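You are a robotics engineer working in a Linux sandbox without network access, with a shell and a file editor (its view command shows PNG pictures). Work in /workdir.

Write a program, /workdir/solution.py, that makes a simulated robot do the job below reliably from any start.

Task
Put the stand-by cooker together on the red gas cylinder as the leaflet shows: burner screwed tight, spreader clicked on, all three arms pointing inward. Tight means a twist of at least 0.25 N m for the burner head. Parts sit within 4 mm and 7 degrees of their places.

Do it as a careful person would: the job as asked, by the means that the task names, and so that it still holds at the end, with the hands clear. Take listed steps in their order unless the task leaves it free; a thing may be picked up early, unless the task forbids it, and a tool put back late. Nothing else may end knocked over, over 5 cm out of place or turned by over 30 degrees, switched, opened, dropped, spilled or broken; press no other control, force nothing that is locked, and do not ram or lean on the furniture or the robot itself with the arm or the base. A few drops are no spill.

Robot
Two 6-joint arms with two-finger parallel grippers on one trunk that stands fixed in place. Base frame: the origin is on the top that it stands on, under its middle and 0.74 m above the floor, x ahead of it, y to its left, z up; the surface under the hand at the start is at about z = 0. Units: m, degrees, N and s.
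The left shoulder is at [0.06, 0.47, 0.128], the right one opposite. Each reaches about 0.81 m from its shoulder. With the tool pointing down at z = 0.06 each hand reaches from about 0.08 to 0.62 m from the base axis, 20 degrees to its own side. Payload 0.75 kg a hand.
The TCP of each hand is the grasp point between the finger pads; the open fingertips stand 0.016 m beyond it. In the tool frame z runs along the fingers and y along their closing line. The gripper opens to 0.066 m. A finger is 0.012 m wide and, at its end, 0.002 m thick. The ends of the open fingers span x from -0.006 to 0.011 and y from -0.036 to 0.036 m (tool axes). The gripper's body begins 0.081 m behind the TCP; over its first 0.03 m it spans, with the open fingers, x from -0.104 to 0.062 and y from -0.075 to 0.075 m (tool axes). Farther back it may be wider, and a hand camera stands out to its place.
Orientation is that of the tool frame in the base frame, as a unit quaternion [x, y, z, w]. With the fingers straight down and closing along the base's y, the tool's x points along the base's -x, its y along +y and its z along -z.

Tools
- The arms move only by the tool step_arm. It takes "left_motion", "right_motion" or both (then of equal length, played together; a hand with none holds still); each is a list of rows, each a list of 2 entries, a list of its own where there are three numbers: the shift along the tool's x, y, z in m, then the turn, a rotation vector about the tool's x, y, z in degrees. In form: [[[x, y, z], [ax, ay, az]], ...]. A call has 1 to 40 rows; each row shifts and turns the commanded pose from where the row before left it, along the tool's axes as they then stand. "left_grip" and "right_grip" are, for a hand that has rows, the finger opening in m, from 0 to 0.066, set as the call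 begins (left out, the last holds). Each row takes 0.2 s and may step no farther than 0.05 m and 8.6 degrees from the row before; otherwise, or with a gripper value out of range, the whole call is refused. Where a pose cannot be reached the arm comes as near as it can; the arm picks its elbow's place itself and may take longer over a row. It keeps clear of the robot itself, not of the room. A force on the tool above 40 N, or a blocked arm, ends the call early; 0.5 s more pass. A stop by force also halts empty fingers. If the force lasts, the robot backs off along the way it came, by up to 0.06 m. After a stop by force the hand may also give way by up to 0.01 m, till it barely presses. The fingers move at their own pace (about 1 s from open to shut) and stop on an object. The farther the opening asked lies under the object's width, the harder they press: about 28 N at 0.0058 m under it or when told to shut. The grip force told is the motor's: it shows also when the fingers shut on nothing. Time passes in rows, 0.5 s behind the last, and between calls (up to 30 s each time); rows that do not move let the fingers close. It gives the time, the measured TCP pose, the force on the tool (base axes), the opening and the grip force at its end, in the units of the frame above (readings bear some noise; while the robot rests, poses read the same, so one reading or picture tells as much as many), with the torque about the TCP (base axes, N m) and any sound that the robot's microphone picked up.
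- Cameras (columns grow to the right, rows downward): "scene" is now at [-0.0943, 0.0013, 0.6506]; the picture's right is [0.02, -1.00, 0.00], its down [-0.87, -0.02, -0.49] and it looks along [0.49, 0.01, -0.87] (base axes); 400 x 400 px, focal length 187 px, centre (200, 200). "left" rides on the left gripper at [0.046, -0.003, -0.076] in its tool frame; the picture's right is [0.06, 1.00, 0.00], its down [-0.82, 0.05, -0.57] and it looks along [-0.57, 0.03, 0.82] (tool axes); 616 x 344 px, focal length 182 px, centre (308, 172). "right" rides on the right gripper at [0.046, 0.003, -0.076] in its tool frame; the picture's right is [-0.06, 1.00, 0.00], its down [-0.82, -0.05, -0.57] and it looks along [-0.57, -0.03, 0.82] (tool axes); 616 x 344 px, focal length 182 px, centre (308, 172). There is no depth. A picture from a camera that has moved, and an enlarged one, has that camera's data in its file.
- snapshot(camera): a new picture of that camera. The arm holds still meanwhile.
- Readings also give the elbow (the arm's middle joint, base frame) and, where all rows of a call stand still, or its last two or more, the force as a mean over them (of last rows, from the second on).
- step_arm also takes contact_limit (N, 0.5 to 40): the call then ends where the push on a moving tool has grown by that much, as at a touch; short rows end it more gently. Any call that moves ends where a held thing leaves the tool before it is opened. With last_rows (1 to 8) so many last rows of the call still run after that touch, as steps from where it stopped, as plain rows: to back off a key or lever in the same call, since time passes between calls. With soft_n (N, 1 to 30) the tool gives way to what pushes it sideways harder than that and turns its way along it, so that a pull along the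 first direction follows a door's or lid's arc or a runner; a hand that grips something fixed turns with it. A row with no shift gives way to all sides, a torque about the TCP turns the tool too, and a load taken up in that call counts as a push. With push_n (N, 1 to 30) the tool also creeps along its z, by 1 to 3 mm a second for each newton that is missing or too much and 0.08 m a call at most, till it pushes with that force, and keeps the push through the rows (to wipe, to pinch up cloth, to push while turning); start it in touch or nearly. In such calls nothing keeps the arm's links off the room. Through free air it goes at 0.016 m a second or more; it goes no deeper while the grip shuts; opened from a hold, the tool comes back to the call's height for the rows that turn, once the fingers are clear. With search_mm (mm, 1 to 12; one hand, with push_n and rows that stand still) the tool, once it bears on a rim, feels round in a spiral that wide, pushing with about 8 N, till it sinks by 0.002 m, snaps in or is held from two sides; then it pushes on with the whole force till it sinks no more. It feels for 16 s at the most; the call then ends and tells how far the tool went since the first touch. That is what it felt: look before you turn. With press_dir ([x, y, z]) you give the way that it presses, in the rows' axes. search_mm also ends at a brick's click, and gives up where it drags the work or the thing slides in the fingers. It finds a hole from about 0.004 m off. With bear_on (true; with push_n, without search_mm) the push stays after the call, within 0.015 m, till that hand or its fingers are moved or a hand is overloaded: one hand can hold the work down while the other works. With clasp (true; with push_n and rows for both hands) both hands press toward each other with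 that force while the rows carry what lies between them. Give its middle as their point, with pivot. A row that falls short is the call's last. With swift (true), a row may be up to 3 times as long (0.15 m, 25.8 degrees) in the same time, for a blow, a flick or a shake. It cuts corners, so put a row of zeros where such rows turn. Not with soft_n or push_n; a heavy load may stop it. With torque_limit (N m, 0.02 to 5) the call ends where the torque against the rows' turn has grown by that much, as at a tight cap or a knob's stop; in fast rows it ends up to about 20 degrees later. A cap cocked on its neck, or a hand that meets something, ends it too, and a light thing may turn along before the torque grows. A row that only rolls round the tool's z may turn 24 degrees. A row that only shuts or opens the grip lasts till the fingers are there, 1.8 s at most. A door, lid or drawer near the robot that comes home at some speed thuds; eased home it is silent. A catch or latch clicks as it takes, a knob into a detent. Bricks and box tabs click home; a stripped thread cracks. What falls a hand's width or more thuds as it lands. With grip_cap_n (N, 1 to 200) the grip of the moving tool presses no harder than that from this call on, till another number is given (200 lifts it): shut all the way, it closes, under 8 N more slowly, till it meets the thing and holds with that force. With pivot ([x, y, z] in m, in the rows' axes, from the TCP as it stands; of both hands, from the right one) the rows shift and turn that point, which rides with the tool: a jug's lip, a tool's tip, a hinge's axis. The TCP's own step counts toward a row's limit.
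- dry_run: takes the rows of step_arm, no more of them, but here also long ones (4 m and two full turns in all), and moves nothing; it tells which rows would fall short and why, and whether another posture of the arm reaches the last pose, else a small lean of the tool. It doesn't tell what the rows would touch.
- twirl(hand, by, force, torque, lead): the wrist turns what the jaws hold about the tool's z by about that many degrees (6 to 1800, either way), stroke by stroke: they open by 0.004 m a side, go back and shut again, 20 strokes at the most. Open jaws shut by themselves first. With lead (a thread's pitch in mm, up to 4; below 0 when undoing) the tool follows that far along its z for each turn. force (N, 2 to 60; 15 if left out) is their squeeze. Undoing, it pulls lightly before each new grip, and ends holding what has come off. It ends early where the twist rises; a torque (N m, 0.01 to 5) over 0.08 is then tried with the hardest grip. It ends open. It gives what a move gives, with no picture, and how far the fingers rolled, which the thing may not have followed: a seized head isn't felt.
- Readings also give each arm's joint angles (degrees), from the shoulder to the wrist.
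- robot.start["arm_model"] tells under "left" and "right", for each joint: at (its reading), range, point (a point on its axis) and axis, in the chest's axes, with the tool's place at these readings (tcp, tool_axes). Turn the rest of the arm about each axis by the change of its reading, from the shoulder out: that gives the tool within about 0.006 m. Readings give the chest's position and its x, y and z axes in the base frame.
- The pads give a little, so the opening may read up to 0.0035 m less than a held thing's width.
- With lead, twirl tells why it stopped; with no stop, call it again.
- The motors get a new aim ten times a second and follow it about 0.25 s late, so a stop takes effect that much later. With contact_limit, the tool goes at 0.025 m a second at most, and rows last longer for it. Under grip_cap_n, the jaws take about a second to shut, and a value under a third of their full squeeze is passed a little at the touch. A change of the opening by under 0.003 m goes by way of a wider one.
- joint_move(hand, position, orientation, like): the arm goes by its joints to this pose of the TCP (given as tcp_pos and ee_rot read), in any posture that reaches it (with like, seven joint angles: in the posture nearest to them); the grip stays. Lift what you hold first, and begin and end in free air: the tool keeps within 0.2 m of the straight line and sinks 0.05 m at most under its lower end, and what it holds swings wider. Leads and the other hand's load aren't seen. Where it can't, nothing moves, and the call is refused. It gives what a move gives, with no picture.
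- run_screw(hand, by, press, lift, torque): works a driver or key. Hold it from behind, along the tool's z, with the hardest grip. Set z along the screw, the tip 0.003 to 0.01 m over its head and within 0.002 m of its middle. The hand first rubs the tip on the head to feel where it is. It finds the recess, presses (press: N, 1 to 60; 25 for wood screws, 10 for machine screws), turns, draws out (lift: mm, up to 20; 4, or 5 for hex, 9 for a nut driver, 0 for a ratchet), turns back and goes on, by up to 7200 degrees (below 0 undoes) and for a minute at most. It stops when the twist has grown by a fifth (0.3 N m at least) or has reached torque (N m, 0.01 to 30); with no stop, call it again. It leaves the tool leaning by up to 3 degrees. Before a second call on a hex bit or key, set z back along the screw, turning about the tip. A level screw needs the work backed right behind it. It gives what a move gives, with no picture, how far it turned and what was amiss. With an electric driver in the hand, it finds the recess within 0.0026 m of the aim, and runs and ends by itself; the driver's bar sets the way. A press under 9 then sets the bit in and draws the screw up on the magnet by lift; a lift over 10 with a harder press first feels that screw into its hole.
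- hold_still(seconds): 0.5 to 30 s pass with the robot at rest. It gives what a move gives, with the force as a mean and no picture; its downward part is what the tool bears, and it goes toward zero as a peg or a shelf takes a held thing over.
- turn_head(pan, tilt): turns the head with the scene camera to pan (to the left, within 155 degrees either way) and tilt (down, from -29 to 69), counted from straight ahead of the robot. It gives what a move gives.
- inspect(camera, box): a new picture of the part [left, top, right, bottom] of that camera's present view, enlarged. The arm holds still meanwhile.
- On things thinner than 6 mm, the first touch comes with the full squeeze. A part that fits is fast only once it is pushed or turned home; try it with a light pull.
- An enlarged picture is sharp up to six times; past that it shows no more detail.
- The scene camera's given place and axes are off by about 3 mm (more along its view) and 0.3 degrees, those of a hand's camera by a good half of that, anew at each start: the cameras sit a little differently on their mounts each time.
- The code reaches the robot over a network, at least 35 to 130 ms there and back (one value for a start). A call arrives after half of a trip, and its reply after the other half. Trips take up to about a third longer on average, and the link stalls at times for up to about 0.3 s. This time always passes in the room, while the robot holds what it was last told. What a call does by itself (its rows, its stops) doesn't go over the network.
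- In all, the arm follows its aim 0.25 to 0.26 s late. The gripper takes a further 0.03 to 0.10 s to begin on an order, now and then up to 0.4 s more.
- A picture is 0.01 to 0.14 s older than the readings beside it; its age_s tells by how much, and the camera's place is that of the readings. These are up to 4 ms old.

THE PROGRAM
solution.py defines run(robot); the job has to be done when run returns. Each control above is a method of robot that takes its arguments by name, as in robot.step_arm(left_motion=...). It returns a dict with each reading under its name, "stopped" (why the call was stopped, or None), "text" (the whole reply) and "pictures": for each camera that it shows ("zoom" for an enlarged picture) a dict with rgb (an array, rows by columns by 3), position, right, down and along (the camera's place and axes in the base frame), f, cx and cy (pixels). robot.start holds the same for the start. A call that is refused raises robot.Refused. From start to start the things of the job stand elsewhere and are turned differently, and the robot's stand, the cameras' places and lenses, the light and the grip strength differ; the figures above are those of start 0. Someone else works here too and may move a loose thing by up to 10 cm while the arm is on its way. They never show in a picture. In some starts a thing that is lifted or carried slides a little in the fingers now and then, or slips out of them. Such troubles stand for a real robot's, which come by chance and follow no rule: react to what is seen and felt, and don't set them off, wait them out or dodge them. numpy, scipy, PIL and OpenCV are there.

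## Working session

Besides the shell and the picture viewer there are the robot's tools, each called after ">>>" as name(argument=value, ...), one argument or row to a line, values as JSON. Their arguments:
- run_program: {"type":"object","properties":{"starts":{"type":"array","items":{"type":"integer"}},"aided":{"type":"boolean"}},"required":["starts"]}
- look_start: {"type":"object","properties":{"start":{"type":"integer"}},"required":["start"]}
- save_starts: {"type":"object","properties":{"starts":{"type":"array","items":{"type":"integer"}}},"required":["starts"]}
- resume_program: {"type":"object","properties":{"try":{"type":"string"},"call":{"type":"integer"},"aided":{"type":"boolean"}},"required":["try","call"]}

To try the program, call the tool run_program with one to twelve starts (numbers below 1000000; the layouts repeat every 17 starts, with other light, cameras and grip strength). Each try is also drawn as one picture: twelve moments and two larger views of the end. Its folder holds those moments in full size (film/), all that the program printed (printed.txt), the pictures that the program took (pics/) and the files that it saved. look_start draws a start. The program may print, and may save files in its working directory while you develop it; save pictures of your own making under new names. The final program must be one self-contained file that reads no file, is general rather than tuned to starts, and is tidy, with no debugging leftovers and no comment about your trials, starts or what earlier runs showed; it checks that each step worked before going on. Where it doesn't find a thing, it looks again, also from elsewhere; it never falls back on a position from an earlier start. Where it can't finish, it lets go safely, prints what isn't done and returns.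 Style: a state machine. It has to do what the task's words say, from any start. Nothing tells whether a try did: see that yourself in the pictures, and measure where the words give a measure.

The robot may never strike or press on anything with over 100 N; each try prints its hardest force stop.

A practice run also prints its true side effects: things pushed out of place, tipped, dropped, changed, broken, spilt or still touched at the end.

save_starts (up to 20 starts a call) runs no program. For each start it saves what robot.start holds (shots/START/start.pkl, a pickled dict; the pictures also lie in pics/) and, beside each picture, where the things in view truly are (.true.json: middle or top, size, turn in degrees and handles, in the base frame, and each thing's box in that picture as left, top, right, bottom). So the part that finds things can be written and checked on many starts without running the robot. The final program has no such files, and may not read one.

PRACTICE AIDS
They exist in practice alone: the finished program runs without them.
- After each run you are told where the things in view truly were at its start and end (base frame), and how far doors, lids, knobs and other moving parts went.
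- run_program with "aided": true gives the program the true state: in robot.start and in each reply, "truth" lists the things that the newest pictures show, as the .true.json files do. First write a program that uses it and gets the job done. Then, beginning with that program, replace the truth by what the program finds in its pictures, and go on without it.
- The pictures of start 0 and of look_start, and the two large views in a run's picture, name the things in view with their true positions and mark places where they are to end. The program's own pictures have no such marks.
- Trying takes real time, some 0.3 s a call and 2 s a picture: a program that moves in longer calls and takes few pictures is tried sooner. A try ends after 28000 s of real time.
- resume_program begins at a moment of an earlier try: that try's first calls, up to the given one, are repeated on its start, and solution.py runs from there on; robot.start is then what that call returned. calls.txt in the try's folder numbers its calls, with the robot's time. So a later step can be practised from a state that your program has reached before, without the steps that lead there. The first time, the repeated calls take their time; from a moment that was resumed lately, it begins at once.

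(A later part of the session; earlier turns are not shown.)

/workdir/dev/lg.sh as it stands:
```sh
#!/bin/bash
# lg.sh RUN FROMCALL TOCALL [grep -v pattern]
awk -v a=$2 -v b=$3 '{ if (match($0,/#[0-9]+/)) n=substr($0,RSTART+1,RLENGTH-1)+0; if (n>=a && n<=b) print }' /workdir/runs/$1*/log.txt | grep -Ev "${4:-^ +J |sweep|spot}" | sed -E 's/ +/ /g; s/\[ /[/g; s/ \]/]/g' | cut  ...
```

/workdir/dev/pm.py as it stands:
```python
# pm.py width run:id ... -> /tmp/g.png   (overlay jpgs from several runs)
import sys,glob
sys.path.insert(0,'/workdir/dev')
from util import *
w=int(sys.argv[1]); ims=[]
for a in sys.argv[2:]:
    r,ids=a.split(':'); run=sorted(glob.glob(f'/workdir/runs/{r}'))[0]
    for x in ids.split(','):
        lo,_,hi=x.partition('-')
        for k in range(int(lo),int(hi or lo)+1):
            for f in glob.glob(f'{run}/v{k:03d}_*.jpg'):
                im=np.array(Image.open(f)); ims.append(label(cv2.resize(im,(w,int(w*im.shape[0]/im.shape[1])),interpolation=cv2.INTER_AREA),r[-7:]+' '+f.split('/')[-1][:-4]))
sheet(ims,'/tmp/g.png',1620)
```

```bash
cd /workdir; grep -E '^==|^!!' runs/031_start222/log.txt | cut -c1-100 | sed -E 's/real=[0-9]+//' | sed -n 17,60p | tr '\n' '|'; echo; W=230 dev/lg.sh 031_start222 186 262 'sweep|spot| J '
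```

```text
== release #99 t=191 |== check #101 t=195 |== choose #103 t=195 |== screw #103 t=195 |== tighten #146 t=337 |== choose #155 t=347 |== pick #155 t=347  left flame spreader grasp[  2.   0.  19.   0. 180.   0.] place[ 0.  0.  |== lift #164 t=366 |== carry #166 t=369 |== mate #170 t=379  left flame spreader grasp[  2.   0.  19.   0. 180.   0.] place[   0.    |== click #206 t=419 |!! click Setback('the flame spreader did not click')|== recover #209 t=429 |== survey #210 t=431 |== calibrate #219 t=436 |== choose #219 t=436 |== carry #219 t=436 |== mate #223 t=450  left flame spreader grasp[  2.   0.  19.   0. 180.   0.] place[0. 0. 0. |== click #260 t=491 |!! click Setback('the flame spreader did not click')|== recover #263 t=501 |== survey #264 t=503 |== calibrate #273 t=508 |== choose #273 t=508 |== carry #273 t=508 |== mate #277 t=523  left flame spreader grasp[  2.   0.  19.   0. 180.   0.] place[   0.    |== click #299 t=544 |!! click Setback('the flame spreader did not click')|== recover #302 t=554 |== survey #303 t=557 |== calibrate #312 t=563 |== choose #312 t=563 |== carry #312 t=563 |== mate #316 t=576  left flame spreader grasp[  2.   0.  19.   0. 180.   0.] place[ 0.  0.  |== click #349 t=612 |!! click Setback('the flame spreader did not click')|== give_up #352 t=621 |== recover #352 t=621 |== lay #353 t=624 |
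 #186 l step4 t=399 p=[353.7 152.1 245.4] F=[0. 0. -1.5] tw=-0.04 r=-31.3 w=42.2 
 #187 l step4 t=401 p=[353.7 152.1 245.4] F=[2. -3. -0.6] tw=-0.04 r=-31.3 w=42.2 
 refine ['flam [-0.1 0. 0. -0. 0. -0.]', 'cyli [-0.1 0.4 0.1 -0. 0. -0.1]'] sp88 cy19 sh83 he76 so82 so74 v052
 LOOK [-0.2 0.3 226.1] tilt [-0.5 0.7 -0.2]
 #190 l step4 t=403 p=[353.4 152.5 245.4] F=[2.7 -3. 0.1] tw=0.03 r=-31.2 w=42.2 
 #191 l step4 t=404 p=[353.1 152.8 245.5] F=[-3.6 2.6 -4.1] tw=-0.03 r=-31.1 w=42.2 
 #192 l step4 t=406 p=[353.5 152.4 245.6] F=[1.1 -1.8 0.7] tw=0.01 r=-31.2 w=42.2 
 #193 l step4 t=407 p=[353.2 152.4 243.2] F=[5.3 -5.7 2.5] tw=-0.00 r=-31.2 w=42.2 
 #194 l step4 t=408 p=[353.5 152.1 245.] F=[3.3 -3.8 -1.6] tw=0.04 r=-31.3 w=42.2 
 #195 l step4 t=410 p=[353. 152.6 244.8] F=[1.4 -0.5 0.3] tw=0.02 r=-31.2 w=42.2 
 refine ['flam [-0. 0. 0. -0. 0. -0.]', 'cyli [-0.1 -0.1 -0.2 0. 0. -0.]'] sp89 cy18 sh85 he77 so79 so74 v053
 LOOK [-1. -0.3 225.7] tilt [-0.3 0.7 -0.1]
 #198 l step4 t=412 p=[353.3 152.3 244.9] F=[2.1 -0.9 -0.6] tw=-0.00 r=-31.3 w=42.2 
 #199 l step4 t=413 p=[353.3 152.3 244.9] F=[2. -1.6 0.4] tw=0.01 r=-31.3 w=42.2 
 #200 l step4 t=415 p=[353.3 152.2 244.9] F=[3.8 -4.6 1.5] tw=0.01 r=-31.3 w=42.2 
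 #201 l step4 t=416 p=[353.2 152.2 244.8] F=[3.4 -3.7 2.3] tw=0.04 r=-31.2 w=42.2 
 refine ['flam [-0. -0. 0. -0. 0. -0.]', 'cyli [-0.1 -0.1 -0.1 0. 0. 0.]'] sp88 cy18 sh84 he76 so79 so75 v054
 LOOK [-0.8 -0.2 225.7] tilt [-0.3 0.5 -0.1]
 #204 l step7 t=419 p=[354.2 151. 237.2] F=[-3.7 5.3 -2.1] tw=-0.02 r=-31.2 w=42.2 
 refine ['flam [0. 0. 0. -0.1 -0. 0.]', 'cyli [0. -0. 0.3 -0. 0. 0.]'] sp89 cy16 sh88 he79 so81 so78 v055
 LOOK [0.4 0.4 217.9] tilt [-0.9 1.3 -0.1]
== click #206 t=419 real=708
 #207 l step12 {'push_n': 14} t=423 p=[354. 150.9 236.] F=[-0.4 0. 16.5] tw=0.06 r=-31.0 w=42.1 
 #208 l step12 {'push_n': 19} t=426 p=[353.8 151. 236.] F=[-0.3 0.6 22.] tw=0.01 r=-31.1 w=42.1 
 #209 l step12 {'push_n': 25} t=429 p=[353.7 151.1 236.1] F=[-0.2 0.6 28.2] tw=-0.02 r=-31.3 w=42.2 
!! click Setback('the flame spreader did not click')
== recover #209 t=429 real=724
 #210 l step9 t=431 p=[355.2 150.1 263.8] F=[-5.7 6.6 -6.3] tw=0.01 r=-30.9 w=42.1 
== survey #210 t=431 real=728
 #211 l join0 t=432 p=[354.8 150.1 273.6] F=[-3.1 2. -6.1] tw=0.01 r=-30.5 w=42.1 
 #212 l step16 t=436 p=[202.9 456.2 332.7] F=[2.6 -0.8 1.1] tw=-0.01 r=5.5 w=42.1 
== calibrate #219 t=436 real=746
== choose #219 t=436 real=746
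== carry #219 t=436 real=746
 #220 l step15 t=446 p=[352.7 150.9 264.9] F=[-4.4 6.4 -6.] tw=0.01 r=80.3 w=42.1 
 sight cylinder [354. 153.9 2.2 0.3 -0.6 28.7] moved [0.7 1.3 2.2] v056
 #222 l step5 t=450 p=[352.4 152.4 267.7] F=[2.2 -2.6 -3.8] tw=-0.03 r=80.4 w=42.1 
 gauge 1.04 [-1.5 0.3 -1.6 0.1 2.8 0.] -> [-1.7 0. -1.1 0.3 3.8 -0.] v057
== mate #223 t=450 real=763 left flame spreader grasp[2. 0. 19. 0. 180. 0.] place[0. 0. 0. 0. 0. 0.]
 #224 l step7 t=453 p=[350.8 152.4 251.7] F=[6.9 -9.1 3.4] tw=0.02 r=81.3 w=42.1 
 refine ['flam [-0.1 -0.1 0. 0.1 0. 0.]', 'cyli [-0. -0.5 -0.4 0.1 0.1 -0.1]'] sp90 cy16 sh85 he72 so80 so80 v058
 LOOK [-1.5 1.5 232.1] tilt [-0.1 0.1 0.2]
 #227 l step5 t=455 p=[352.5 153.5 246.6] F=[1. -0.7 1.4] tw=-0.04 r=81.2 w=42.1 
 #228 l step4 t=457 p=[353.6 151.4 245.6] F=[3.7 -4. 1.4] tw=0.03 r=81.2 w=42.1 
 #229 l step4 t=458 p=[353.2 151.5 245.6] F=[3.5 -4.6 0.2] tw=-0.01 r=81.2 w=42.1 
 #230 l step4 t=459 p=[351.5 153. 244.1] F=[0.3 0. -2.5] tw=0.01 r=81.3 w=42.1 
 #231 l step4 t=461 p=[352.1 152.3 245.9] F=[5.8 -7.2 1.3] tw=-0.01 r=81.2 w=42.1 
 #232 l step4 t=462 p=[352.4 151.9 245.8] F=[3.2 -4.7 2.] tw=-0.00 r=81.3 w=42.1 
 refine ['flam [-0. -0. -0. 0.1 0.1 -0.]', 'cyli [-0.3 0.3 0. 0. 0. -0.]'] sp90 cy11 sh86 he65 so81 so80 v059
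 LOOK [-0.3 0. 226.2] tilt [0.1 0.5 0.3]
 #235 l step4 t=464 p=[351.9 152.3 245.9] F=[1.8 -2.3 -1.] tw=0.04 r=81.2 w=42.1 
 #236 l step4 t=466 p=[351.9 152.4 245.9] F=[0.3 0.1 -2.3] tw=0.02 r=81.2 w=42.1 
 #237 l step4 t=467 p=[351.8 152.4 246.] F=[-0.4 -0.1 -2.5] tw=0.01 r=81.2 w=42.1 
 #238 l step4 t=468 p=[351.7 152.5 246.1] F=[-2.6 3.6 -4.1] tw=0.03 r=81.2 w=42.1 
 #239 l step4 t=470 p=[352.2 152. 246.2] F=[3.5 -4.4 1.6] tw=-0.02 r=81.2 w=42.1 
 #240 l step4 t=471 p=[351.6 152.6 245.2] F=[1. -2.1 -1.8] tw=-0.01 r=81.2 w=42.1 
 refine ['flam [-0. 0. 0. 0. 0. -0.]', 'cyli [-0.3 0.1 -0. 0. 0.1 0.]'] sp92 cy12 sh86 he66 so83 so81 v060
 LOOK [-0.7 1. 225.7] tilt [0.3 0.8 0.3]
 #243 l step4 t=474 p=[352. 152.2 245.3] F=[2.7 -2.5 0.5] tw=0.01 r=81.3 w=42.1 
 #244 l step4 t=475 p=[352. 152.2 245.2] F=[4.4 -4.6 2.9] tw=0.02 r=81.3 w=42.1 
 #245 l step4 t=476 p=[351.7 152.5 243.9] F=[4.6 -5.5 2.3] tw=0.04 r=81.1 w=42.1 
 #246 l step4 t=478 p=[351.5 152.8 246.8] F=[6.3 -7.7 2.9] tw=0.04 r=81.3 w=42.1 
 #247 l step4 t=479 p=[352. 152.4 245.5] F=[4.5 -4.3 2.4] tw=0.02 r=81.3 w=42.1 
 refine ['flam [0. 0. 0. 0. 0.1 0.]', 'cyli [0.1 -0.1 -0.1 0. 0.1 0.]'] sp89 cy11 sh86 he69 so81 so80 v061
 LOOK [-0.6 0.5 226.1] tilt [-0.6 0.5 0.3]
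 #250 l step4 t=481 p=[351.7 152.5 245.4] F=[0.6 -1.6 -0.4] tw=-0.02 r=81.3 w=42.1 
 #251 l step4 t=483 p=[352.9 154. 245.7] F=[1.1 -0.8 -1.7] tw=-0.04 r=81.2 w=42.1 
 #252 l step4 t=484 p=[351.3 152. 244.7] F=[3.3 -2.9 0.8] tw=0.04 r=81.4 w=42.1 
 #253 l step4 t=486 p=[352.1 153.8 244.8] F=[-3.8 3.6 -5.3] tw=-0.01 r=81.3 w=42.1 
 #254 l step4 t=487 p=[352.6 153.2 244.1] F=[1.8 -2.7 0.8] tw=0.04 r=81.3 w=42.1 
 #255 l step4 t=488 p=[352.3 153.3 244.1] F=[-2.6 2.7 -5.1] tw=-0.01 r=81.3 w=42.1 
 refine ['flam [0. 0. 0. 0. 0. 0.]', 'cyli [-0. 0. -0. 0. 0. -0.1]'] sp90 cy12 sh89 he68 so82 so83 v062
 LOOK [-0. 1.2 224.8] tilt [-0.4 0.5 0.5]
 #258 l step7 t=491 p=[353.6 151.8 238.6] F=[0.1 0.4 1.6] tw=-0.02 r=81.4 w=42.1 
 refine ['flam [-0. 0. 0. 0. 0.1 0.]', 'cyli [-0.1 -0.2 0.1 0. 0. 0.]'] sp91 cy12 sh84 he68 so82 so82 v063
 LOOK [0.2 -0.3 219.2] tilt [0.1 0.7 0.5]
== click #260 t=491 real=809
 #261 l step12 {'push_n': 14} t=495 p=[353.5 152.1 236.5] F=[0.6 -0.5 18.2] tw=-0.04 r=81.5 w=42.2 
 #262 l step12 {'push_n': 19} t=498 p=[353.4 152.2 236.6] F=[-0.3 -0.8 22.] tw=-0.02 r=81.4 w=42.2 
```

```bash
cd /workdir; grep -h -i 'heard' runs/031_start2*/log.txt | sed -E 's/.*(#[0-9]+ . [a-z0-9]+) *(\{[^}]*\})?.*p=(\[[^]]*\]) F=(\[[^]]*\]).*(\[.heard.*)/\1 \2 \3 \4 \5/' | cut -c1-200; echo; grep -n -E '^== (click|mate.*spreader)' runs/031_start228/log.txt | cut -c1-60; ls runs/031_start222 | grep -v '^v' ; sed -n 204,210p runs/031_start222/calls.txt | cut -c1-300
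```

```text
#249 l step12 {'push_n': 14} [215.6 -32.6 238.4] [-1.9  5.4 17.1] ['heard: snap']
#484 l step12 {'push_n': 14} [396.6  63.8 243.8] [ 0.2  0.6 17.1] ['heard: snap']
#280 l step12 {'push_n': 14} [291.5 -38.9 237.2] [ 0.7  0.8 16.4] ['heard: snap']
#243 l step12 {'push_n': 14} [273.8  77.3 235. ] [ 0.5  0.4 17.3] ['heard: snap']
#210 l step12 {'push_n': 14} [295.3 112.  236.7] [-2.6  2.7 13.9] ['heard: snap']
#227 l step12 {'push_n': 14} [248.5  40.5 236. ] [-1.6  3.  16.5] ['heard: snap']
#191 l step12 {'push_n': 14} [340.4 108.5 236.7] [-2.6  1.3 16.4] ['heard: snap']

307:== mate #174 t=382 real=709 left flame spreader grasp[  
355:== click #203 t=414 real=751
385:== mate #220 t=448 real=803 left flame spreader grasp[  
421:== click #242 t=471 real=831
calls.txt
film
film.png
log.txt
pics
printed.txt
solution.py
204 419.1 s step_arm
205 419.1 s inspect
206 419.2 s inspect
207 423.0 s step_arm
208 426.0 s step_arm
209 429.0 s step_arm
210 431.4 s step_arm
```

```bash
cd /workdir; for r in runs/0{29,30,31}_start*; do awk -v r=$r '/LOOK/{look=$0} /^== click/{c=1; print r, look; next} /^==|^!!/{c=0} c&&/push_n/{print}' $r/log.txt | sed -E 's/ +/ /g; s/tw=.* w=/w=/; s/runs\///' | cut -c1-150; done
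```

```text
029_start0 LOOK [ -0.3 -0.1 220.4] tilt [ 0.8 -1. 0.1]
 #199 l step12 {'push_n': 14} t=402 p=[320.6 48.1 236.8] F=[-1.8 2. 17.6] w=43.0 ['heard: snap']
029_start1 LOOK [ 1.2 -0.3 217.5] tilt [ 1.3 1.1 -1.6]
 #402 l step12 {'push_n': 14} t=716 p=[375.8 179.2 236.8] F=[ 2.6 -0.8 17. ] w=42.1 ['heard: snap']
029_start4 LOOK [ -0.5 -0.2 221.2] tilt [-0.8 0.1 -0.3]
 #382 l step12 {'push_n': 14} t=633 p=[225. -51.9 236.9] F=[-0.5 2.4 16.4] w=42.1 ['heard: snap']
029_start5 LOOK [ 2.2 -0.6 219.4] tilt [-0.8 1. 2.4]
 #258 l step12 {'push_n': 14} t=469 p=[292.9 62.2 239.6] F=[-0.5 -0.9 17.3] w=42.7 ['heard: snap']
030_start204 LOOK [ -0.1 0.3 217.9] tilt [-0.8 -1.4 0.1]
 #300 l step12 {'push_n': 14} t=539 p=[311.8 45.7 235.7] F=[-0.7 -0.2 17.9] w=42.3 ['heard: snap']
030_start205 LOOK [ 0.4 0.1 219. ] tilt [-2. -0.7 0.1]
 #225 l step12 {'push_n': 14} t=435 p=[355.3 146.5 236.3] F=[-1.5 0.8 16.7] w=42.6 
 #226 l step12 {'push_n': 19} t=438 p=[355. 146.8 236. ] F=[-3.2 2.3 20.6] w=42.4 ['heard: snap']
030_start206 LOOK [ -0.3 -0.2 218.1] tilt [ 0.6 -0.3 0.2]
 #204 l step12 {'push_n': 14} t=423 p=[307.8 88.2 236. ] F=[ 1.7 -0.3 16.3] w=42.3 ['heard: snap']
030_start214 LOOK [ 0.4 -0.1 221.3] tilt [ 0.9 2.4 -2.2]
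 #244 l step12 {'push_n': 14} t=480 p=[320.5 172.7 236.4] F=[-0.7 0.5 16.5] w=42.7 ['heard: snap']
030_start219 LOOK [ -0.2 0.1 219.2] tilt [-2. -0.3 0.3]
 #245 l step12 {'push_n': 14} t=465 p=[234.3 67.6 236.2] F=[-0.9 0.3 19.6] w=42.4 ['heard: snap']
031_start222 LOOK [ 0.4 0.4 217.9] tilt [-0.9 1.3 -0.1]
 #207 l step12 {'push_n': 14} t=423 p=[354. 150.9 236. ] F=[-0.4 0. 16.5] w=42.1 
 #208 l step12 {'push_n': 19} t=426 p=[353.8 151. 236. ] F=[-0.3 0.6 22. ] w=42.1 
 #209 l step12 {'push_n': 25} t=429 p=[353.7 151.1 236.1] F=[-0.2 0.6 28.2] w=42.2 
031_start222 LOOK [ 0.2 -0.3 219.2] tilt [0.1 0.7 0.5]
 #261 l step12 {'push_n': 14} t=495 p=[353.5 152.1 236.5] F=[ 0.6 -0.5 18.2] w=42.2 
 #262 l step12 {'push_n': 19} t=498 p=[353.4 152.2 236.6] F=[-0.3 -0.8 22. ] w=42.2 
 #263 l step12 {'push_n': 25} t=501 p=[353.3 152.3 236.7] F=[-0.6 -0.1 27. ] w=42.2 
031_start222 LOOK [ 0.2 0.1 219.6] tilt [-2.2 0.2 0.2]
 #300 l step12 {'push_n': 14} t=548 p=[353.9 150.8 236.7] F=[-0.8 0.2 17.6] w=42.1 
 #301 l step12 {'push_n': 19} t=551 p=[353.7 150.9 236.2] F=[-1.8 2.1 22.9] w=42.1 
 #302 l step12 {'push_n': 25} t=554 p=[353.7 151. 236.1] F=[ 0.1 -0.7 28.7] w=42.2 
031_start222 LOOK [ 0.1 -0.3 220.2] tilt [ 2.4 -0.7 0.2]
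 #350 l step12 {'push_n': 14} t=615 p=[353.6 151.6 236.6] F=[-1. 0.6 17.9] w=42.1 
 #351 l step12 {'push_n': 19} t=618 p=[353.5 151.7 236.3] F=[-3.4 3.1 19.2] w=42.1 
 #352 l step12 {'push_n': 25} t=621 p=[353.4 151.8 236. ] F=[-0.6 -0.9 30.3] w=42.2 
031_start225 LOOK [ 0.5 -0.2 220.7] tilt [ 0.2 1. -0.3]
 #249 l step12 {'push_n': 14} t=480 p=[215.6 -32.6 238.4] F=[-1.9 5.4 17.1] w=42.7 ['heard: snap']
031_start226 LOOK [ 1.5 -0.4 221. ] tilt [-0.3 1.8 0.7]
 #484 l step12 {'push_n': 14} t=846 p=[396.6 63.8 243.8] F=[ 0.2 0.6 17.1] w=42.1 ['heard: snap']
031_start227 LOOK [ -0.5 0.2 217.8] tilt [0.5 0.5 0.6]
 #280 l step12 {'push_n': 14} t=535 p=[291.5 -38.9 237.2] F=[ 0.7 0.8 16.4] w=42.2 ['heard: snap']
031_start228 LOOK [ 0.9 0.2 218.9] tilt [-1.5 1.2 -0. ]
 #204 l step12 {'push_n': 14} t=417 p=[273.5 77.2 234.7] F=[-1.4 3. 17.5] w=42.2 
 #205 l step12 {'push_n': 19} t=420 p=[273.5 77.3 234.6] F=[-1.5 1.7 23.4] w=42.2 
 #206 l step12 {'push_n': 25} t=423 p=[273.4 77.4 234.7] F=[-0.1 1.1 30.8] w=42.5 
031_start228 LOOK [ 0.4 0.2 218.6] tilt [-1.3 -1.2 -0.5]
 #243 l step12 {'push_n': 14} t=475 p=[273.8 77.3 235. ] F=[ 0.5 0.4 17.3] w=42.5 ['heard: snap']
031_start232 LOOK [ 0.1 -0.5 219.2] tilt [ 2.1 -1.2 0.1]
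 #210 l step12 {'push_n': 14} t=431 p=[295.3 112. 236.7] F=[-2.6 2.7 13.9] w=42.8 ['heard: snap']
031_start233 LOOK [ 0.3 -0.2 220. ] tilt [ 1.6 -1.2 0. ]
 #227 l step12 {'push_n': 14} t=454 p=[248.5 40.5 236. ] F=[-1.6 3. 16.5] w=42.5 ['heard: snap']
031_start234 LOOK [ -0. -0.1 221. ] tilt [ 1.4 -0.7 -0.2]
 #191 l step12 {'push_n': 14} t=410 p=[340.4 108.5 236.7] F=[-2.6 1.3 16.4] w=43.2 ['heard: snap']
```

```bash
cd /workdir; for r in runs/0{29,30,31}_start*; do awk -v r=$r '/gauge/{g=$0} /^== click/{c=1; s=0; next} c&&/push_n/{n++; if (/snap/) s=1} c&&/^==|^!!/{print r, (s?"SNAP":"none"), g; c=0}' $r/log.txt | sed -E 's/ +/ /g; s/runs\///; s/gauge [0-9.]+ \[[^]]*\] ->//' | cut -c1-150; done; cd dev; python3 pm.py 800 031_start222:55,63; 
```

```text
029_start0 SNAP  [ 0.6 -0.1 0.5 -0.3 -1.9 -0.1] v053
029_start1 SNAP  [ 0.8 0.1 1.1 -0.5 -1.8 -0. ] v076
029_start4 SNAP  [ 0.8 0.2 1.6 0.1 -0.7 -0.1] v079
029_start5 SNAP  [-0.8 0. 8.5 0.3 -1.8 -0. ] v053
030_start204 SNAP  [-1.1 0.1 -1.1 0.1 0. 0. ] v069
030_start205 SNAP  [ 0.6 0.2 -1. 0. 0.5 0. ] v056
030_start206 SNAP  [-1. 0. -0.7 -0.1 -0.8 -0. ] v051
030_start214 SNAP  [-0.8 0. -0.4 -0.1 1.6 0. ] v056
030_start219 SNAP  [ 1.2 0.2 -0.7 0.5 -0.9 0. ] v057
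031_start222 none  [-1.7 0.1 -1.3 -0.1 2.8 0. ] v049
031_start222 none  [-1.7 0. -1.1 0.3 3.8 -0. ] v057
031_start222 none  [-1.8 0.2 -0.9 0.2 3.9 0. ] v069
031_start222 none  [-1.7 -0.1 -1.1 -0.1 4.5 0. ] v079
031_start225 SNAP  [ 1.1 0.2 -0.2 0.6 2. -0.2] v064
031_start226 SNAP  [ 2.9 0.2 6.5 -0.3 -1.1 0.1] v078
031_start227 SNAP  [-0.9 0.3 0.2 0.5 0.7 -0.4] v064
031_start228 none  [-2.4 0.1 -1.8 0. 0.6 0. ] v050
031_start228 SNAP  [-2.5 0.2 -1.4 0.4 0.4 0. ] v057
031_start232 SNAP  [-0.8 -0. -0.8 0.5 -0.8 0. ] v053
031_start233 SNAP  [ 0.9 0.1 0.3 -0.3 1.1 -0. ] v057
031_start234 SNAP  [-0.7 -0.1 -0.9 -0.1 -0.5 -0. ] v051
```

View /tmp/g.png

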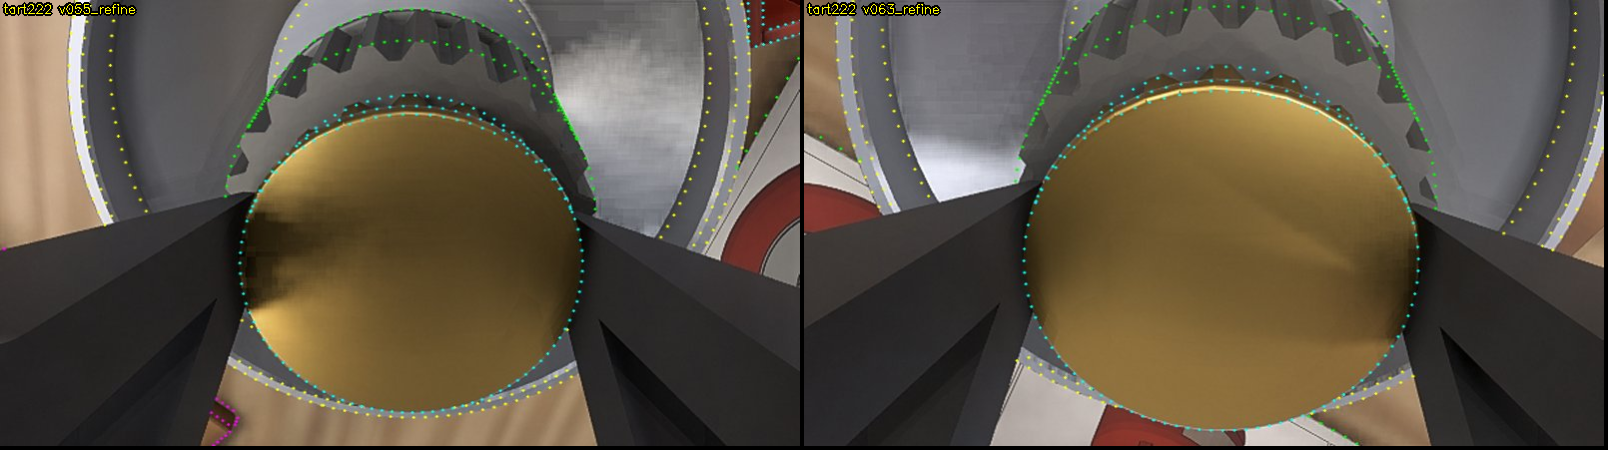

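```bash
cd /workdir; grep -E '^==|^!!' runs/031_start226/log.txt | cut -c1-90 | sed -E 's/real=[0-9]+//; s/grasp.*//' | tr '\n' '|' | cut -c1-2500; echo; grep -E 'orient|calibrated|spot cyl' runs/031_start226/log.txt | cut -c1-200 | head -24;  grep -E 'orient|calibrated|spot cyl' runs/031_start224/log.txt | cut -c1-200 | head -18
```

```text
== survey #0 t=0 |== calibrate #14 t=9 |!! calibrate Setback('the right hand could not be calibrated')|== recover #22 t=41 |== survey #24 t=59 |== calibrate #36 t=63 |== choose #53 t=125 |== pick #53 t=125  left wind shield |== lift #61 t=156 |== carry #63 t=159 |== mate #67 t=174  left wind shield |== lower #94 t=204 |== release #97 t=207 |== check #99 t=211 |== choose #101 t=211 |== pick #101 t=211  left burner head |== lift #111 t=229 |== carry #113 t=232 |== mate #117 t=239  left burner head |== lower #131 t=255 |== release #134 t=258 |== check #136 t=262 |== choose #138 t=262 |== screw #138 t=262 |!! screw Setback('the left hand is held up')|== recover #141 t=278 |== survey #143 t=282 |== calibrate #152 t=286 |== choose #152 t=286 |== screw #152 t=286 |!! screw Setback('the left hand is held up')|== recover #155 t=306 |== survey #157 t=310 |== calibrate #166 t=314 |== choose #166 t=314 |== screw #166 t=314 |== tighten #217 t=468 |== tighten #237 t=496 |== tighten #257 t=526 |== tighten #277 t=556 |== tighten #297 t=585 |== tighten #317 t=613 |== tighten #337 t=642 |== tighten #357 t=671 |== choose #371 t=688 |== pick #371 t=688  left flame spreader |!! pick Setback('the fingers did not get hold of the flame spreader')|== recover #388 t=719 |== survey #390 t=723 |== calibrate #399 t=729 |== choose #399 t=729 |== pick #399 t=729  left flame spreader |== lift #415 t=761 |== carry #417 t=764 |== mate #421 t=772  left flame spreader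 |== click #483 t=842 |== release #484 t=846 |== check #486 t=850 |== choose #488 t=850 |== pick #488 t=850  right pot support arm |== lift #498 t=873 |== carry #504 t=885 |== mate #508 t=896  right pot support arm |== lower #546 t=938 |== release #552 t=944 |== check #554 t=948 |== choose #556 t=948 |== pick #556 t=948  right pot support arm |== lift #564 t=965 |== carry #570 t=975 |== mate #574 t=986  right pot support arm |== lower #636 t=1054 |== release #642 t=1060 |== check #644 t=1065 |== choose #646 t=1065 |== pick #646 t=1065  left pot support arm |== lift #655 t=1092 |== carry #661 t=1101 |== mate #665 t=1113  left pot support arm |== lower #683 t=1133 |== release #689 t=1139 |== check #691 t=1144 |== choose #693 t=1144 |== pick #693 t=1144  right pot support arm |== lift #704 t=1169 |== carry #710 t=1181 |== mate #714 t=1193  right pot support arm |== lower #865 t=1366 |== release #874 t=1374 |== check #876 t=1379 |== choose #878 t=1379 |== finish #878 t=1379 |

  spot cylinder True [308.8  54.9  -2.7  -0.5   0.    1.5]
   orient 0.61 [ -2.7  -1.3 -16.6  -0.8  -1.    0.4] v001
   orient 0.35 [  5.3   5.9  -8.7   2.1 -11.1  -1.7] v002
   orient 0.29 [ 17.2 -13.5  -3.5  -1.6  -1.1   4.9] v003
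   orient 0.25 [ 10.6  22.2 -19.8  -5.9   9.9  -3.1] v004
  calibrated right inf [-0. -0. -0.  0.  0.  0. -0. -0. -0.  0. -0.  0.] mount [ 1.  -1.4 -1.  -0.  -0.1  0.1]
!! calibrate Setback('the right hand could not be calibrated')
  spot cylinder True [380.8  56.5  -2.   -0.4  -0.1   1.6]
   orient 0.62 [  1.1  -3.7 -15.3  -0.8  -2.4   0.9] v005
   orient 0.65 [-0.1  0.9 -1.7 -0.4 -0.  -0.8] v006
   orient 0.6 [-0.3  1.1 -0.5  0.5 -0.  -0.3] v007
   orient 0.63 [ 1.   0.7 -0.1  0.2 -0.5 -0.1] v008
  calibrated right 1.5 [-0.8 -0.5  0.3  2.4  0.8 -0.5 -0.1 -0.1 -1.8  6.3 -5.5  1. ] mount [ 1.1 -1.4 -1.2 -0.  -0.1  0.1]
   orient 0.67 [ 1.5  5.   2.8 -1.5  1.2 -2.5] v009
   orient 0.69 [ 3.1 -2.   0.2  0.3 -0.7  0.4] v010
   orient 0.7 [ 0.6  0.1 -0.6 -0.3 -0.3 -0.2] v011
   orient 0.69 [ 1.9 -2.2 -0.9 -0.8 -0.6 -0.1] v012
  calibrated left 1.8 [ 0.3 -0.2  0.2 -1.4 -1.7  2.5  0.7 -0.3 -0.7 -1.9 -4.  -1.2] mount [-2.2 -1.4  0.4 -0.  -0.2  0.1]
  spot cylinder True [380.5  56.2  -1.3  -0.6  -0.2   1.7]
  spot cylinder True [380.4  56.3  -1.2  -0.6  -0.3   1.8]
  spot cylinder True [399.2  61.   -2.2  -0.6  -0.4 -13.8]
  spot cylinder True [330.6   9.9  -7.4   0.2   0.2   0.2]
   orient 0.28 [  7.9 -10.9   1.2   7.  -11.6   7.8] v001
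   orient 0.22 [-5.1  8.2 -5.3 -5.9  6.8  4.9] v002
   orient 0.31 [ 3.6 11.  10.9  0.1 -0.6  2.5] v003
   orient 0.26 [  8.6  -8.5   7.7   2.6 -12.5  -0.9] v004
  calibrated right inf [0. 0. 0. 0. 0. 0. 0. 0. 0. 0. 0. 0.] mount [ 0.6 -0.7 -1.4 -0.1  0.1  0.2]
!! calibrate Setback('the right hand could not be calibrated')
  spot cylinder True [266.8  16.6  -7.1   0.1   0.2  -0.2]
   orient 0.75 [-1.7 -2.1 -3.9  1.3 -2.  -0.4] v005
   orient 0.72 [ 2.9  3.4 -0.7  0.4 -0.1 -0.5] v006
   orient 0.72 [ 0.3  2.1 -1.   0.6 -0.1  0. ] v007
   orient 0.7 [ 1.6  1.5  0.8  0.2 -0.1 -0.5] v008
  calibrated right 1.3 [-0.9 -0.3  0.8  1.8 -1.1 -1.3  0.7  0.3 -2.1 -4.5  2.2  0.3] mount [ 0.5 -0.7 -1.3 -0.1  0.1  0.2]
   orient 0.71 [ -5.4  -0.4 -12.2  -2.2  -4.3   1.5] v009
   orient 0.75 [-1.4 -3.6 -3.5 -0.4 -0.5  0.4] v010
   orient 0.69 [-1.4  0.6 -2.2 -0.4  0.3 -0.1] v011
   orient 0.68 [ 0.5 -1.4 -2.1 -0.  -0.4  0.2] v012
  calibrated left 2.0 [-1.  -0.2 -0.4  3.7 -0.6 -1.6  0.4  0.5 -2.3 -4.3  5.6  0.7] mount [-0.3 -0.1 -1.7  0.1 -0.  -0.1]
```

```bash
cd /workdir; W=200 dev/lg.sh 031_start226 371 417 '^ +J |spot (lea|cyl|arm)|sweep .*x[0-9]{4}' | grep -v '^ sweep' | cut -c1-160; cd dev; python3 pm.py 530 031_start226:66-68,70,72-77
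```

```text
== choose #371 t=688 real=1117
== pick #371 t=688 real=1117 left flame spreader grasp[5.8 0. 19.2 -0. -160. -0.] place[0. 0. 0. 0. 0. 110.]
 #372 l join0 t=693 p=[390.9 59.8 253.] F=[-4.2 6.2 -2.3] tw=-0.01 r=39.3 w=66.0 
 #373 l step28 {'left_grip': 0.062} t=699 p=[434.8 308.4 71.7] F=[7.5 -3.7 -0.6] tw=-0.03 r=-137.4 w=61.8 
 sight flame spreader [459.7 315.5 -0.1 3. 5.2 -0.1] moved [7.4 2.8 -4.1] v061
 #375 l step5 t=701 p=[438.5 309.7 60.2] F=[-6.2 3.2 -0.6] tw=0.05 r=-136.4 w=61.8 
 #376 l step8 t=703 p=[449.9 310.3 38.7] F=[-0.8 -0.5 2.9] tw=0.03 r=-135.6 w=61.8 
 refine ['flam [0. -0. -1.3 -0. -0. 0.]'] sp97 v062
 #378 l step8 t=706 p=[457.2 308.9 26.8] F=[-6.3 0.7 16.5] tw=-0.01 r=-135.5 w=61.6 
 refine ['flam [-0.3 0.1 -0.4 -0.2 -0.1 0.]'] sp94 v063
 #380 l step6 t=708 p=[458.3 308.7 26.8] F=[-10.1 3.1 19.] tw=-0.00 r=-135.4 w=61.6 
 #381 l step6 t=710 p=[459.2 308.7 26.9] F=[-8.1 1.3 18.4] tw=0.03 r=-135.4 w=61.9 
 #382 l step6 t=711 p=[459.5 308.5 27.1] F=[-9.1 2.3 21.6] tw=0.03 r=-135.3 w=61.6 
 refine ['flam [-0. -0. -0.2 -0.2 -0.2 0.]'] sp93 v064
 #384 l step6 t=713 p=[459.4 308.9 27.1] F=[-5.5 1.1 17.9] tw=0.12 r=-135.0 w=61.8 
 #385 l step6 t=715 p=[459.3 308.8 27.3] F=[-6.5 1.9 20.] tw=0.02 r=-134.4 w=61.9 
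 #386 l step6 t=717 p=[459.6 308.7 27.3] F=[-5.1 -0.5 22.7] tw=0.02 r=-134.1 w=61.8 
 refine ['flam [0. -0. -0.1 -0.3 -0.1 0.]'] sp93 v065
 #388 l step1 {'left_grip': 0} t=719 p=[461.7 305.9 29.1] F=[-0.4 -3.3 21.8] tw=-0.04 r=-134.8 w=0.0 
!! pick Setback('the fingers did not get hold of the flame spreader')
== recover #388 t=719 real=1139
 #389 l step1 {'left_grip': 0.02} t=720 p=[461.8 313.5 28.9] F=[-5.6 2.4 24.8] tw=0.02 r=-134.2 w=19.5 
 #390 l step11 t=723 p=[445.5 307.6 84.3] F=[0.3 -0.3 -5.5] tw=-0.03 r=-135.5 w=19.9 
== survey #390 t=723 real=1142
 #391 l step29 t=729 p=[203.3 456.8 329.1] F=[0.6 -0.3 -3.1] tw=-0.01 r=5.6 w=19.9 
 spot flame spreader True [451.7 318.2 4. -2.1 3.2 -0.]
== calibrate #399 t=729 real=1163
== choose #399 t=729 real=1163
== pick #399 t=729 real=1163 left flame spreader grasp[-2.1 0. 20.6 0. 160. 0.] place[0. 0. 0. 0. 0. -50.]
 #400 l step16 {'left_grip': 0.062} t=742 p=[438.3 315.1 68.4] F=[1. -0.5 2.5] tw=-0.00 r=40.5 w=61.5 
 sight flame spreader [458.8 320.3 -0.2 -1. 0.9 0.] moved [7. 2.1 -4.2] v066
 #402 l step5 t=744 p=[440.7 317.4 65.5] F=[8.4 -3.7 -2.2] tw=0.03 r=43.7 w=61.5 
 #403 l step9 t=746 p=[448.1 316.3 40.3] F=[-1.5 -3.2 6.8] tw=-0.03 r=44.2 w=61.2 
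 refine ['flam [-0.2 0.3 -0.4 0.2 -0.4 0.]'] sp89 v067
 #405 l step8 t=749 p=[458.6 315.9 26.] F=[-9.5 1.8 14.8] tw=-0.02 r=45.7 w=61.6 
 refine ['flam [0.2 -0.1 -0.1 0.1 -0.2 0.]'] sp90 v068
 #407 l step5 t=751 p=[459. 316. 25.8] F=[-6.7 0.6 16.] tw=0.07 r=45.8 w=61.5 
 #408 l step5 t=752 p=[459. 316.1 25.9] F=[-5.4 0.6 17.] tw=0.15 r=46.5 w=61.9 
 #409 l step5 t=754 p=[458.9 316.2 26.1] F=[-4.6 -0.7 15.3] tw=0.16 r=47.0 w=61.7 
 refine ['flam [0.1 0. -0. 0. -0.1 -0.]'] sp90 v069
 #411 l step5 t=756 p=[458.7 316.3 26.1] F=[-4.1 0.4 14.5] tw=0.17 r=47.7 w=61.9 
 #412 l step5 t=758 p=[458.7 316.5 26.1] F=[-5.5 0.5 17.6] tw=0.13 r=48.3 w=61.9 
 #413 l step5 t=759 p=[458.7 316.5 26.1] F=[-4.9 1.1 18.1] tw=0.03 r=48.5 w=61.8 
 refine ['flam [-0. 0.1 -0.1 0.1 0. -0.]'] sp90 v070
 #415 l step1 {'left_grip': 0} t=761 p=[460.4 316.5 26.4] F=[-1.5 -1.2 18.7] tw=0.07 r=49.1 w=42.1 
== lift #415 t=761 real=1198
 #416 l step12 t=764 p=[457.9 318.4 82.9] F=[3.4 -2.1 -4.4] tw=0.01 r=44.1 w=42.1 
 gauge 0.98 [4.5 0. 5.5 -0. -0.7 -0.] -> [2.9 -0. 6.1 -0.1 -0.7 0.] v071
== carry #417 t=764 real=1203
```

View /tmp/g.png

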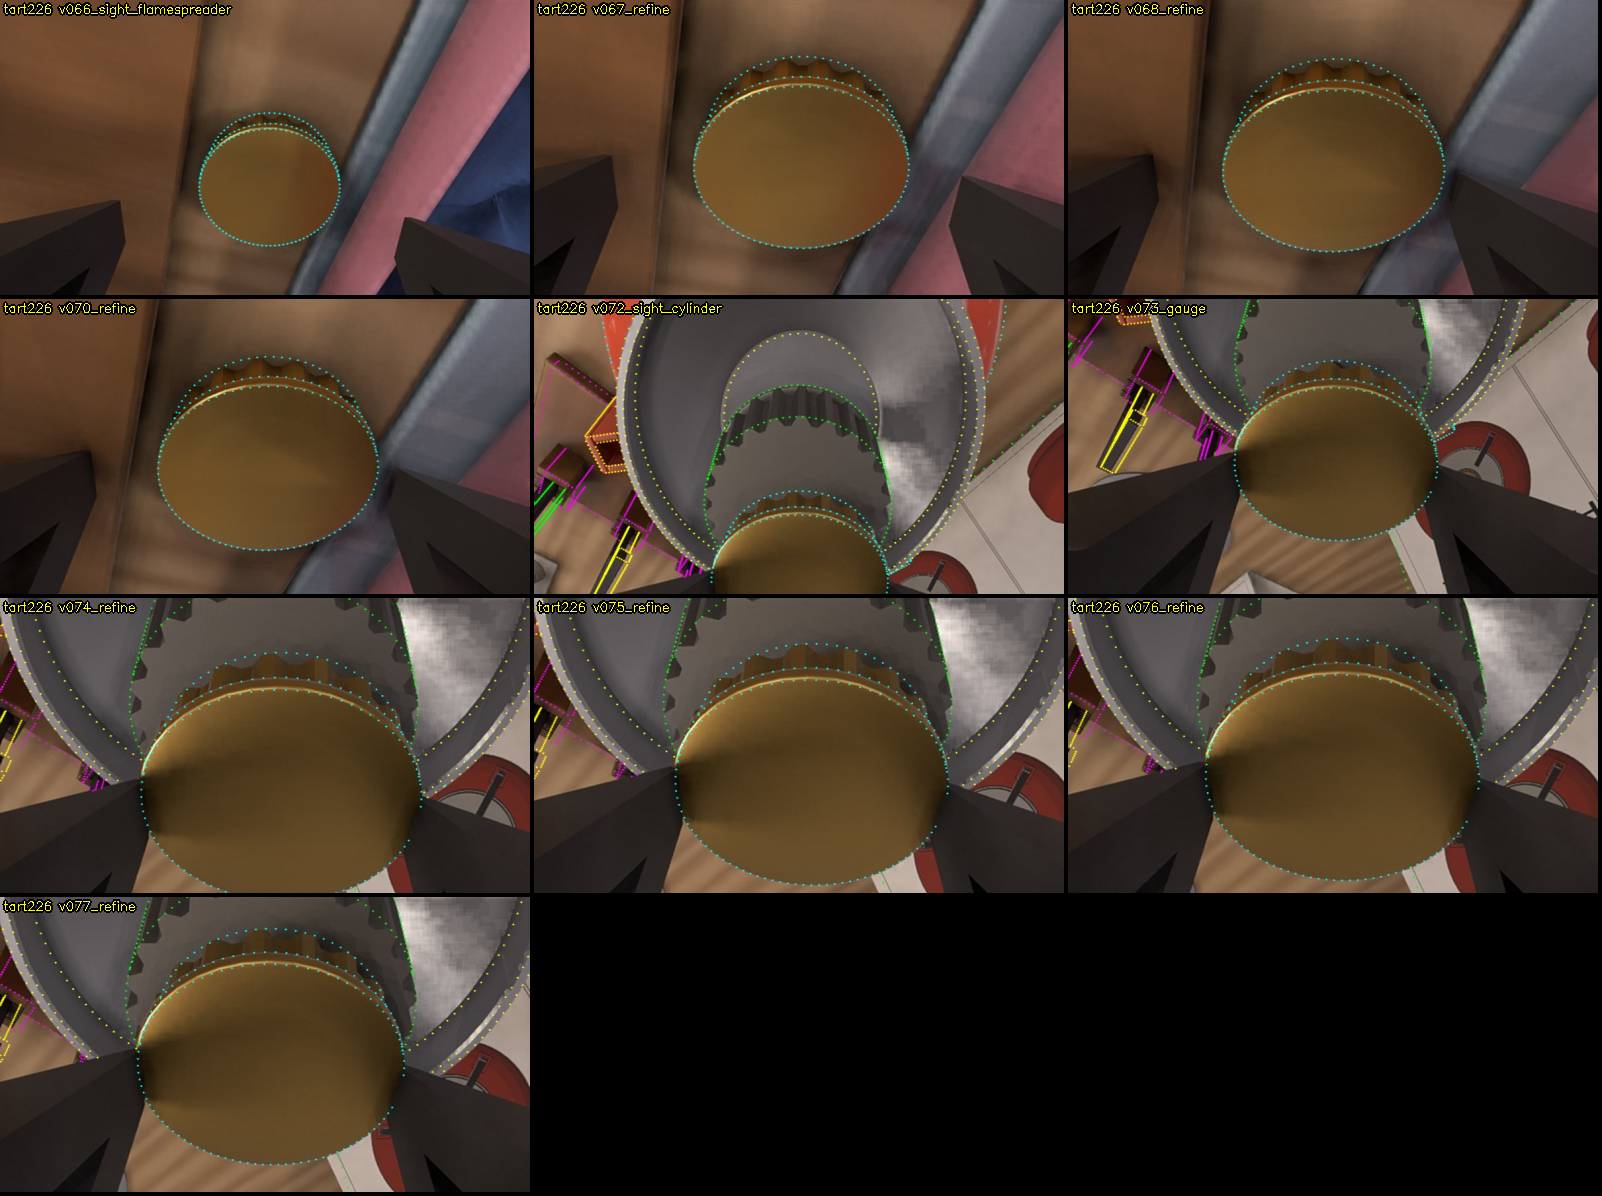

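```bash
cd /workdir; W=220 dev/lg.sh 031_start224 100 169 '^ +J |spot (lea|cyl|arm|fla)|sweep .*x[0-9]{4}|== (cal|cho|sur)' | grep -A14 -E '^== pick' | cut -c1-190 | head -70
```

```text
== pick #110 t=223 real=523 left burner head grasp[-4.3 0. 49.5 0. 120. 0.] place[0. 0. 0. -0. -0. -140.]
 #111 l step16 {'left_grip': 0.066} t=232 p=[499. 260.9 67.3] F=[-0.1 1.4 2.7] tw=-0.04 r=86.9 w=65.8 
 sight burner head [494.3 196.3 6.7 -52.5 65.5 66.4] moved [0. 0. 0.] v029
!! pick Lost('the burner head is not where it was')
== recover #112 t=232 real=529
 #113 l step1 {'left_grip': 0.066} t=233 p=[498.9 260.9 67.] F=[-1.2 0.6 1.8] tw=-0.04 r=86.9 w=65.8 
 #114 l step10 t=236 p=[496.1 281.9 127.2] F=[0.4 -1.8 -4.] tw=0.03 r=88.0 w=65.8 
 #115 l step16 t=240 p=[197.7 457.5 339.] F=[2. -0.3 3.1] tw=0.00 r=4.3 w=65.8 
 sweep 11x81 0.5s [(0.53, [561.0, 39.0, 0.0]), (0.44, [563.0, 8.0, -0.0]), (0.42, [544.0, 2.0, -0.0])]
 sweep 24x289 1.2s [(0.71, [267.0, 17.0, -6.0]), (0.61, [267.0, 16.0, -6.0]), (0.59, [267.0, 17.0, -6.0])]
 sweep 45x289 1.4s [(0.76, [274.0, -178.0, -0.0]), (0.55, [268.0, -176.0, 0.0]), (0.43, [282.0, -182.0, -0.0])]
 sweep 1x575 1.8s [(0.23, [261.0, 15.0, 171.0]), (0.23, [263.0, 17.0, 168.0]), (0.23, [263.0, 15.0, 168.0])]
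 JUMP burner head stay 0.12 to 0.23
 fathom 0.23 [-2. -1.2 170.9 1. 1. -0.] v030
 recall burner head False
--
== pick #126 t=240 real=566 left burner head grasp[-3.8 0. 50.2 0. 130. 0.] place[0. 0. 0. -0. -0. -130.]
 #127 l step18 {'left_grip': 0.066} t=259 p=[501.5 270.5 65.4] F=[-6.7 2.3 0.8] tw=0.02 r=75.0 w=65.8 
 sight burner head [483.6 191.5 21.7 -52.9 64.8 67.1] moved [-9.9 -4.5 14.4] v031
 #129 l step6 t=262 p=[489.6 263.3 80.2] F=[8.7 -2. -2.9] tw=0.00 r=76.8 w=65.8 
 #130 l step9 t=264 p=[491.4 250.1 58.8] F=[-1. 3.3 11.7] tw=0.09 r=76.6 w=65.9 
 refine ['burn [0.4 0.3 -0.3 -0.1 0.4 0.]'] he66 v032
 #132 l step9 t=267 p=[498.6 244.3 59.2] F=[-11. 11. 32.5] tw=0.34 r=77.3 w=65.9 
!! pick Setback('the left hand is held up')
== recover #132 t=267 real=581
 #133 l step1 {'left_grip': 0.066} t=268 p=[498.7 244.2 59.2] F=[-11.3 9.5 32.3] tw=0.41 r=77.3 w=65.9 
 #134 l step10 t=270 p=[495.7 273.3 111.9] F=[1.8 -0.2 -4.3] tw=0.01 r=79.1 w=65.6 
 #135 l step17 t=274 p=[198.7 455.3 336.1] F=[2.2 -0.5 2.2] tw=-0.02 r=4.1 w=65.6 
 sweep 11x81 1.6s [(0.57, [561.0, 20.0, 0.0]), (0.54, [561.0, 40.0, 0.0]), (0.47, [561.0, 60.0, -0.0])]
 sweep 24x289 3.4s [(0.71, [267.0, 17.0, -6.0]), (0.61, [267.0, 17.0, -6.0]), (0.59, [267.0, 17.0, -6.0])]
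 sweep 45x289 5.8s [(0.76, [274.0, -178.0, -0.0]), (0.54, [268.0, -176.0, 0.0]), (0.43, [282.0, -182.0, -0.0])]
--
== pick #146 t=274 real=624 left burner head grasp[-4.3 0. 49.5 0. 120. 0.] place[0. 0. 0. -0. -0. -140.]
 #147 l step31 {'left_grip': 0.066} t=298 p=[395.6 88.2 71.3] F=[-4.9 4.2 1.1] tw=-0.04 r=-154.5 w=65.6 
 sight burner head [443.1 52. 13.1 -95.4 13.2 138.4] moved [0. 0. 0.] v033
!! pick Lost('the burner head is not where it was')
== recover #148 t=298 real=633
 #149 l step1 {'left_grip': 0.066} t=300 p=[395.9 87.9 71.4] F=[-3.5 3.6 1.6] tw=-0.02 r=-154.6 w=65.6 
 #150 l step10 t=302 p=[388.7 116.5 122.4] F=[6.5 -6. -2.4] tw=-0.01 r=-153.5 w=65.6 
 #151 l step31 t=309 p=[197.4 455. 334.3] F=[2.2 0. 3.3] tw=0.02 r=4.7 w=65.6 
 sweep 11x81 0.6s [(0.59, [561.0, 18.0, 0.0]), (0.53, [561.0, 39.0, 0.0]), (0.49, [541.0, 5.0, 0.0])]
 sweep 24x289 2.2s [(0.71, [267.0, 17.0, -6.0]), (0.61, [267.0, 17.0, -6.0]), (0.59, [267.0, 17.0, -6.0])]
 sweep 45x289 2.8s [(0.76, [274.0, -178.0, -0.0]), (0.54, [268.0, -176.0, 0.0]), (0.43, [282.0, -182.0, -0.0])]
 sweep 1x575 2.0s [(0.23, [261.0, 15.0, 171.0]), (0.23, [262.0, 17.0, 169.0]), (0.22, [263.0, 15.0, 168.0])]
 JUMP burner head stay 0.13 to 0.23
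 fathom 0.23 [-2. -1.2 170.8 1. 1.2 -0.] v034
 recall burner head False
--
== pick #162 t=309 real=668 left burner head grasp[-3.8 0. 50.2 0. 130. 0.] place[0. 0. 0. -0. -0. -90.]
 #163 l step18 {'left_grip': 0.066} t=328 p=[494.2 265. 64.6] F=[-7.2 2.5 0.6] tw=-0.01 r=63.4 w=65.6 
 sight burner head [483.5 189.5 21.3 -51.8 65.7 66.1] moved [-6.5 -3.3 10.2] v035
 #165 l step6 t=330 p=[483.9 262.7 76.] F=[8.3 -2.4 -3.7] tw=-0.08 r=64.7 w=65.6 
 #166 l step9 t=333 p=[496.6 250.3 67.7] F=[-6.9 6.6 17.3] tw=0.19 r=64.9 w=65.8 
!! pick Setback('the left hand is held up')
== give_up #166 t=333 real=684
== recover #166 t=333 real=684
 #167 l step1 {'left_grip': 0.066} t=334 p=[496.6 250.3 67.7] F=[-6. 5.8 18.5] tw=0.20 r=64.9 w=65.8 
 #168 l step10 t=336 p=[485.5 281.4 114.6] F=[6.2 -1.5 -2.9] tw=0.02 r=66.6 w=65.9 
 #169 l step17 t=340 p=[199.1 454.9 335.6] F=[2.6 -1.5 2.7] tw=-0.04 r=3.9 w=65.9 
END ['burner head on the stud', 'burner head screwed tight', 'flame spreader clicked on', 'arm 1 in its socket', 'arm 2 in its socket', 'arm 3 in its socket'] {'wind shield on the stud': 1, 
```

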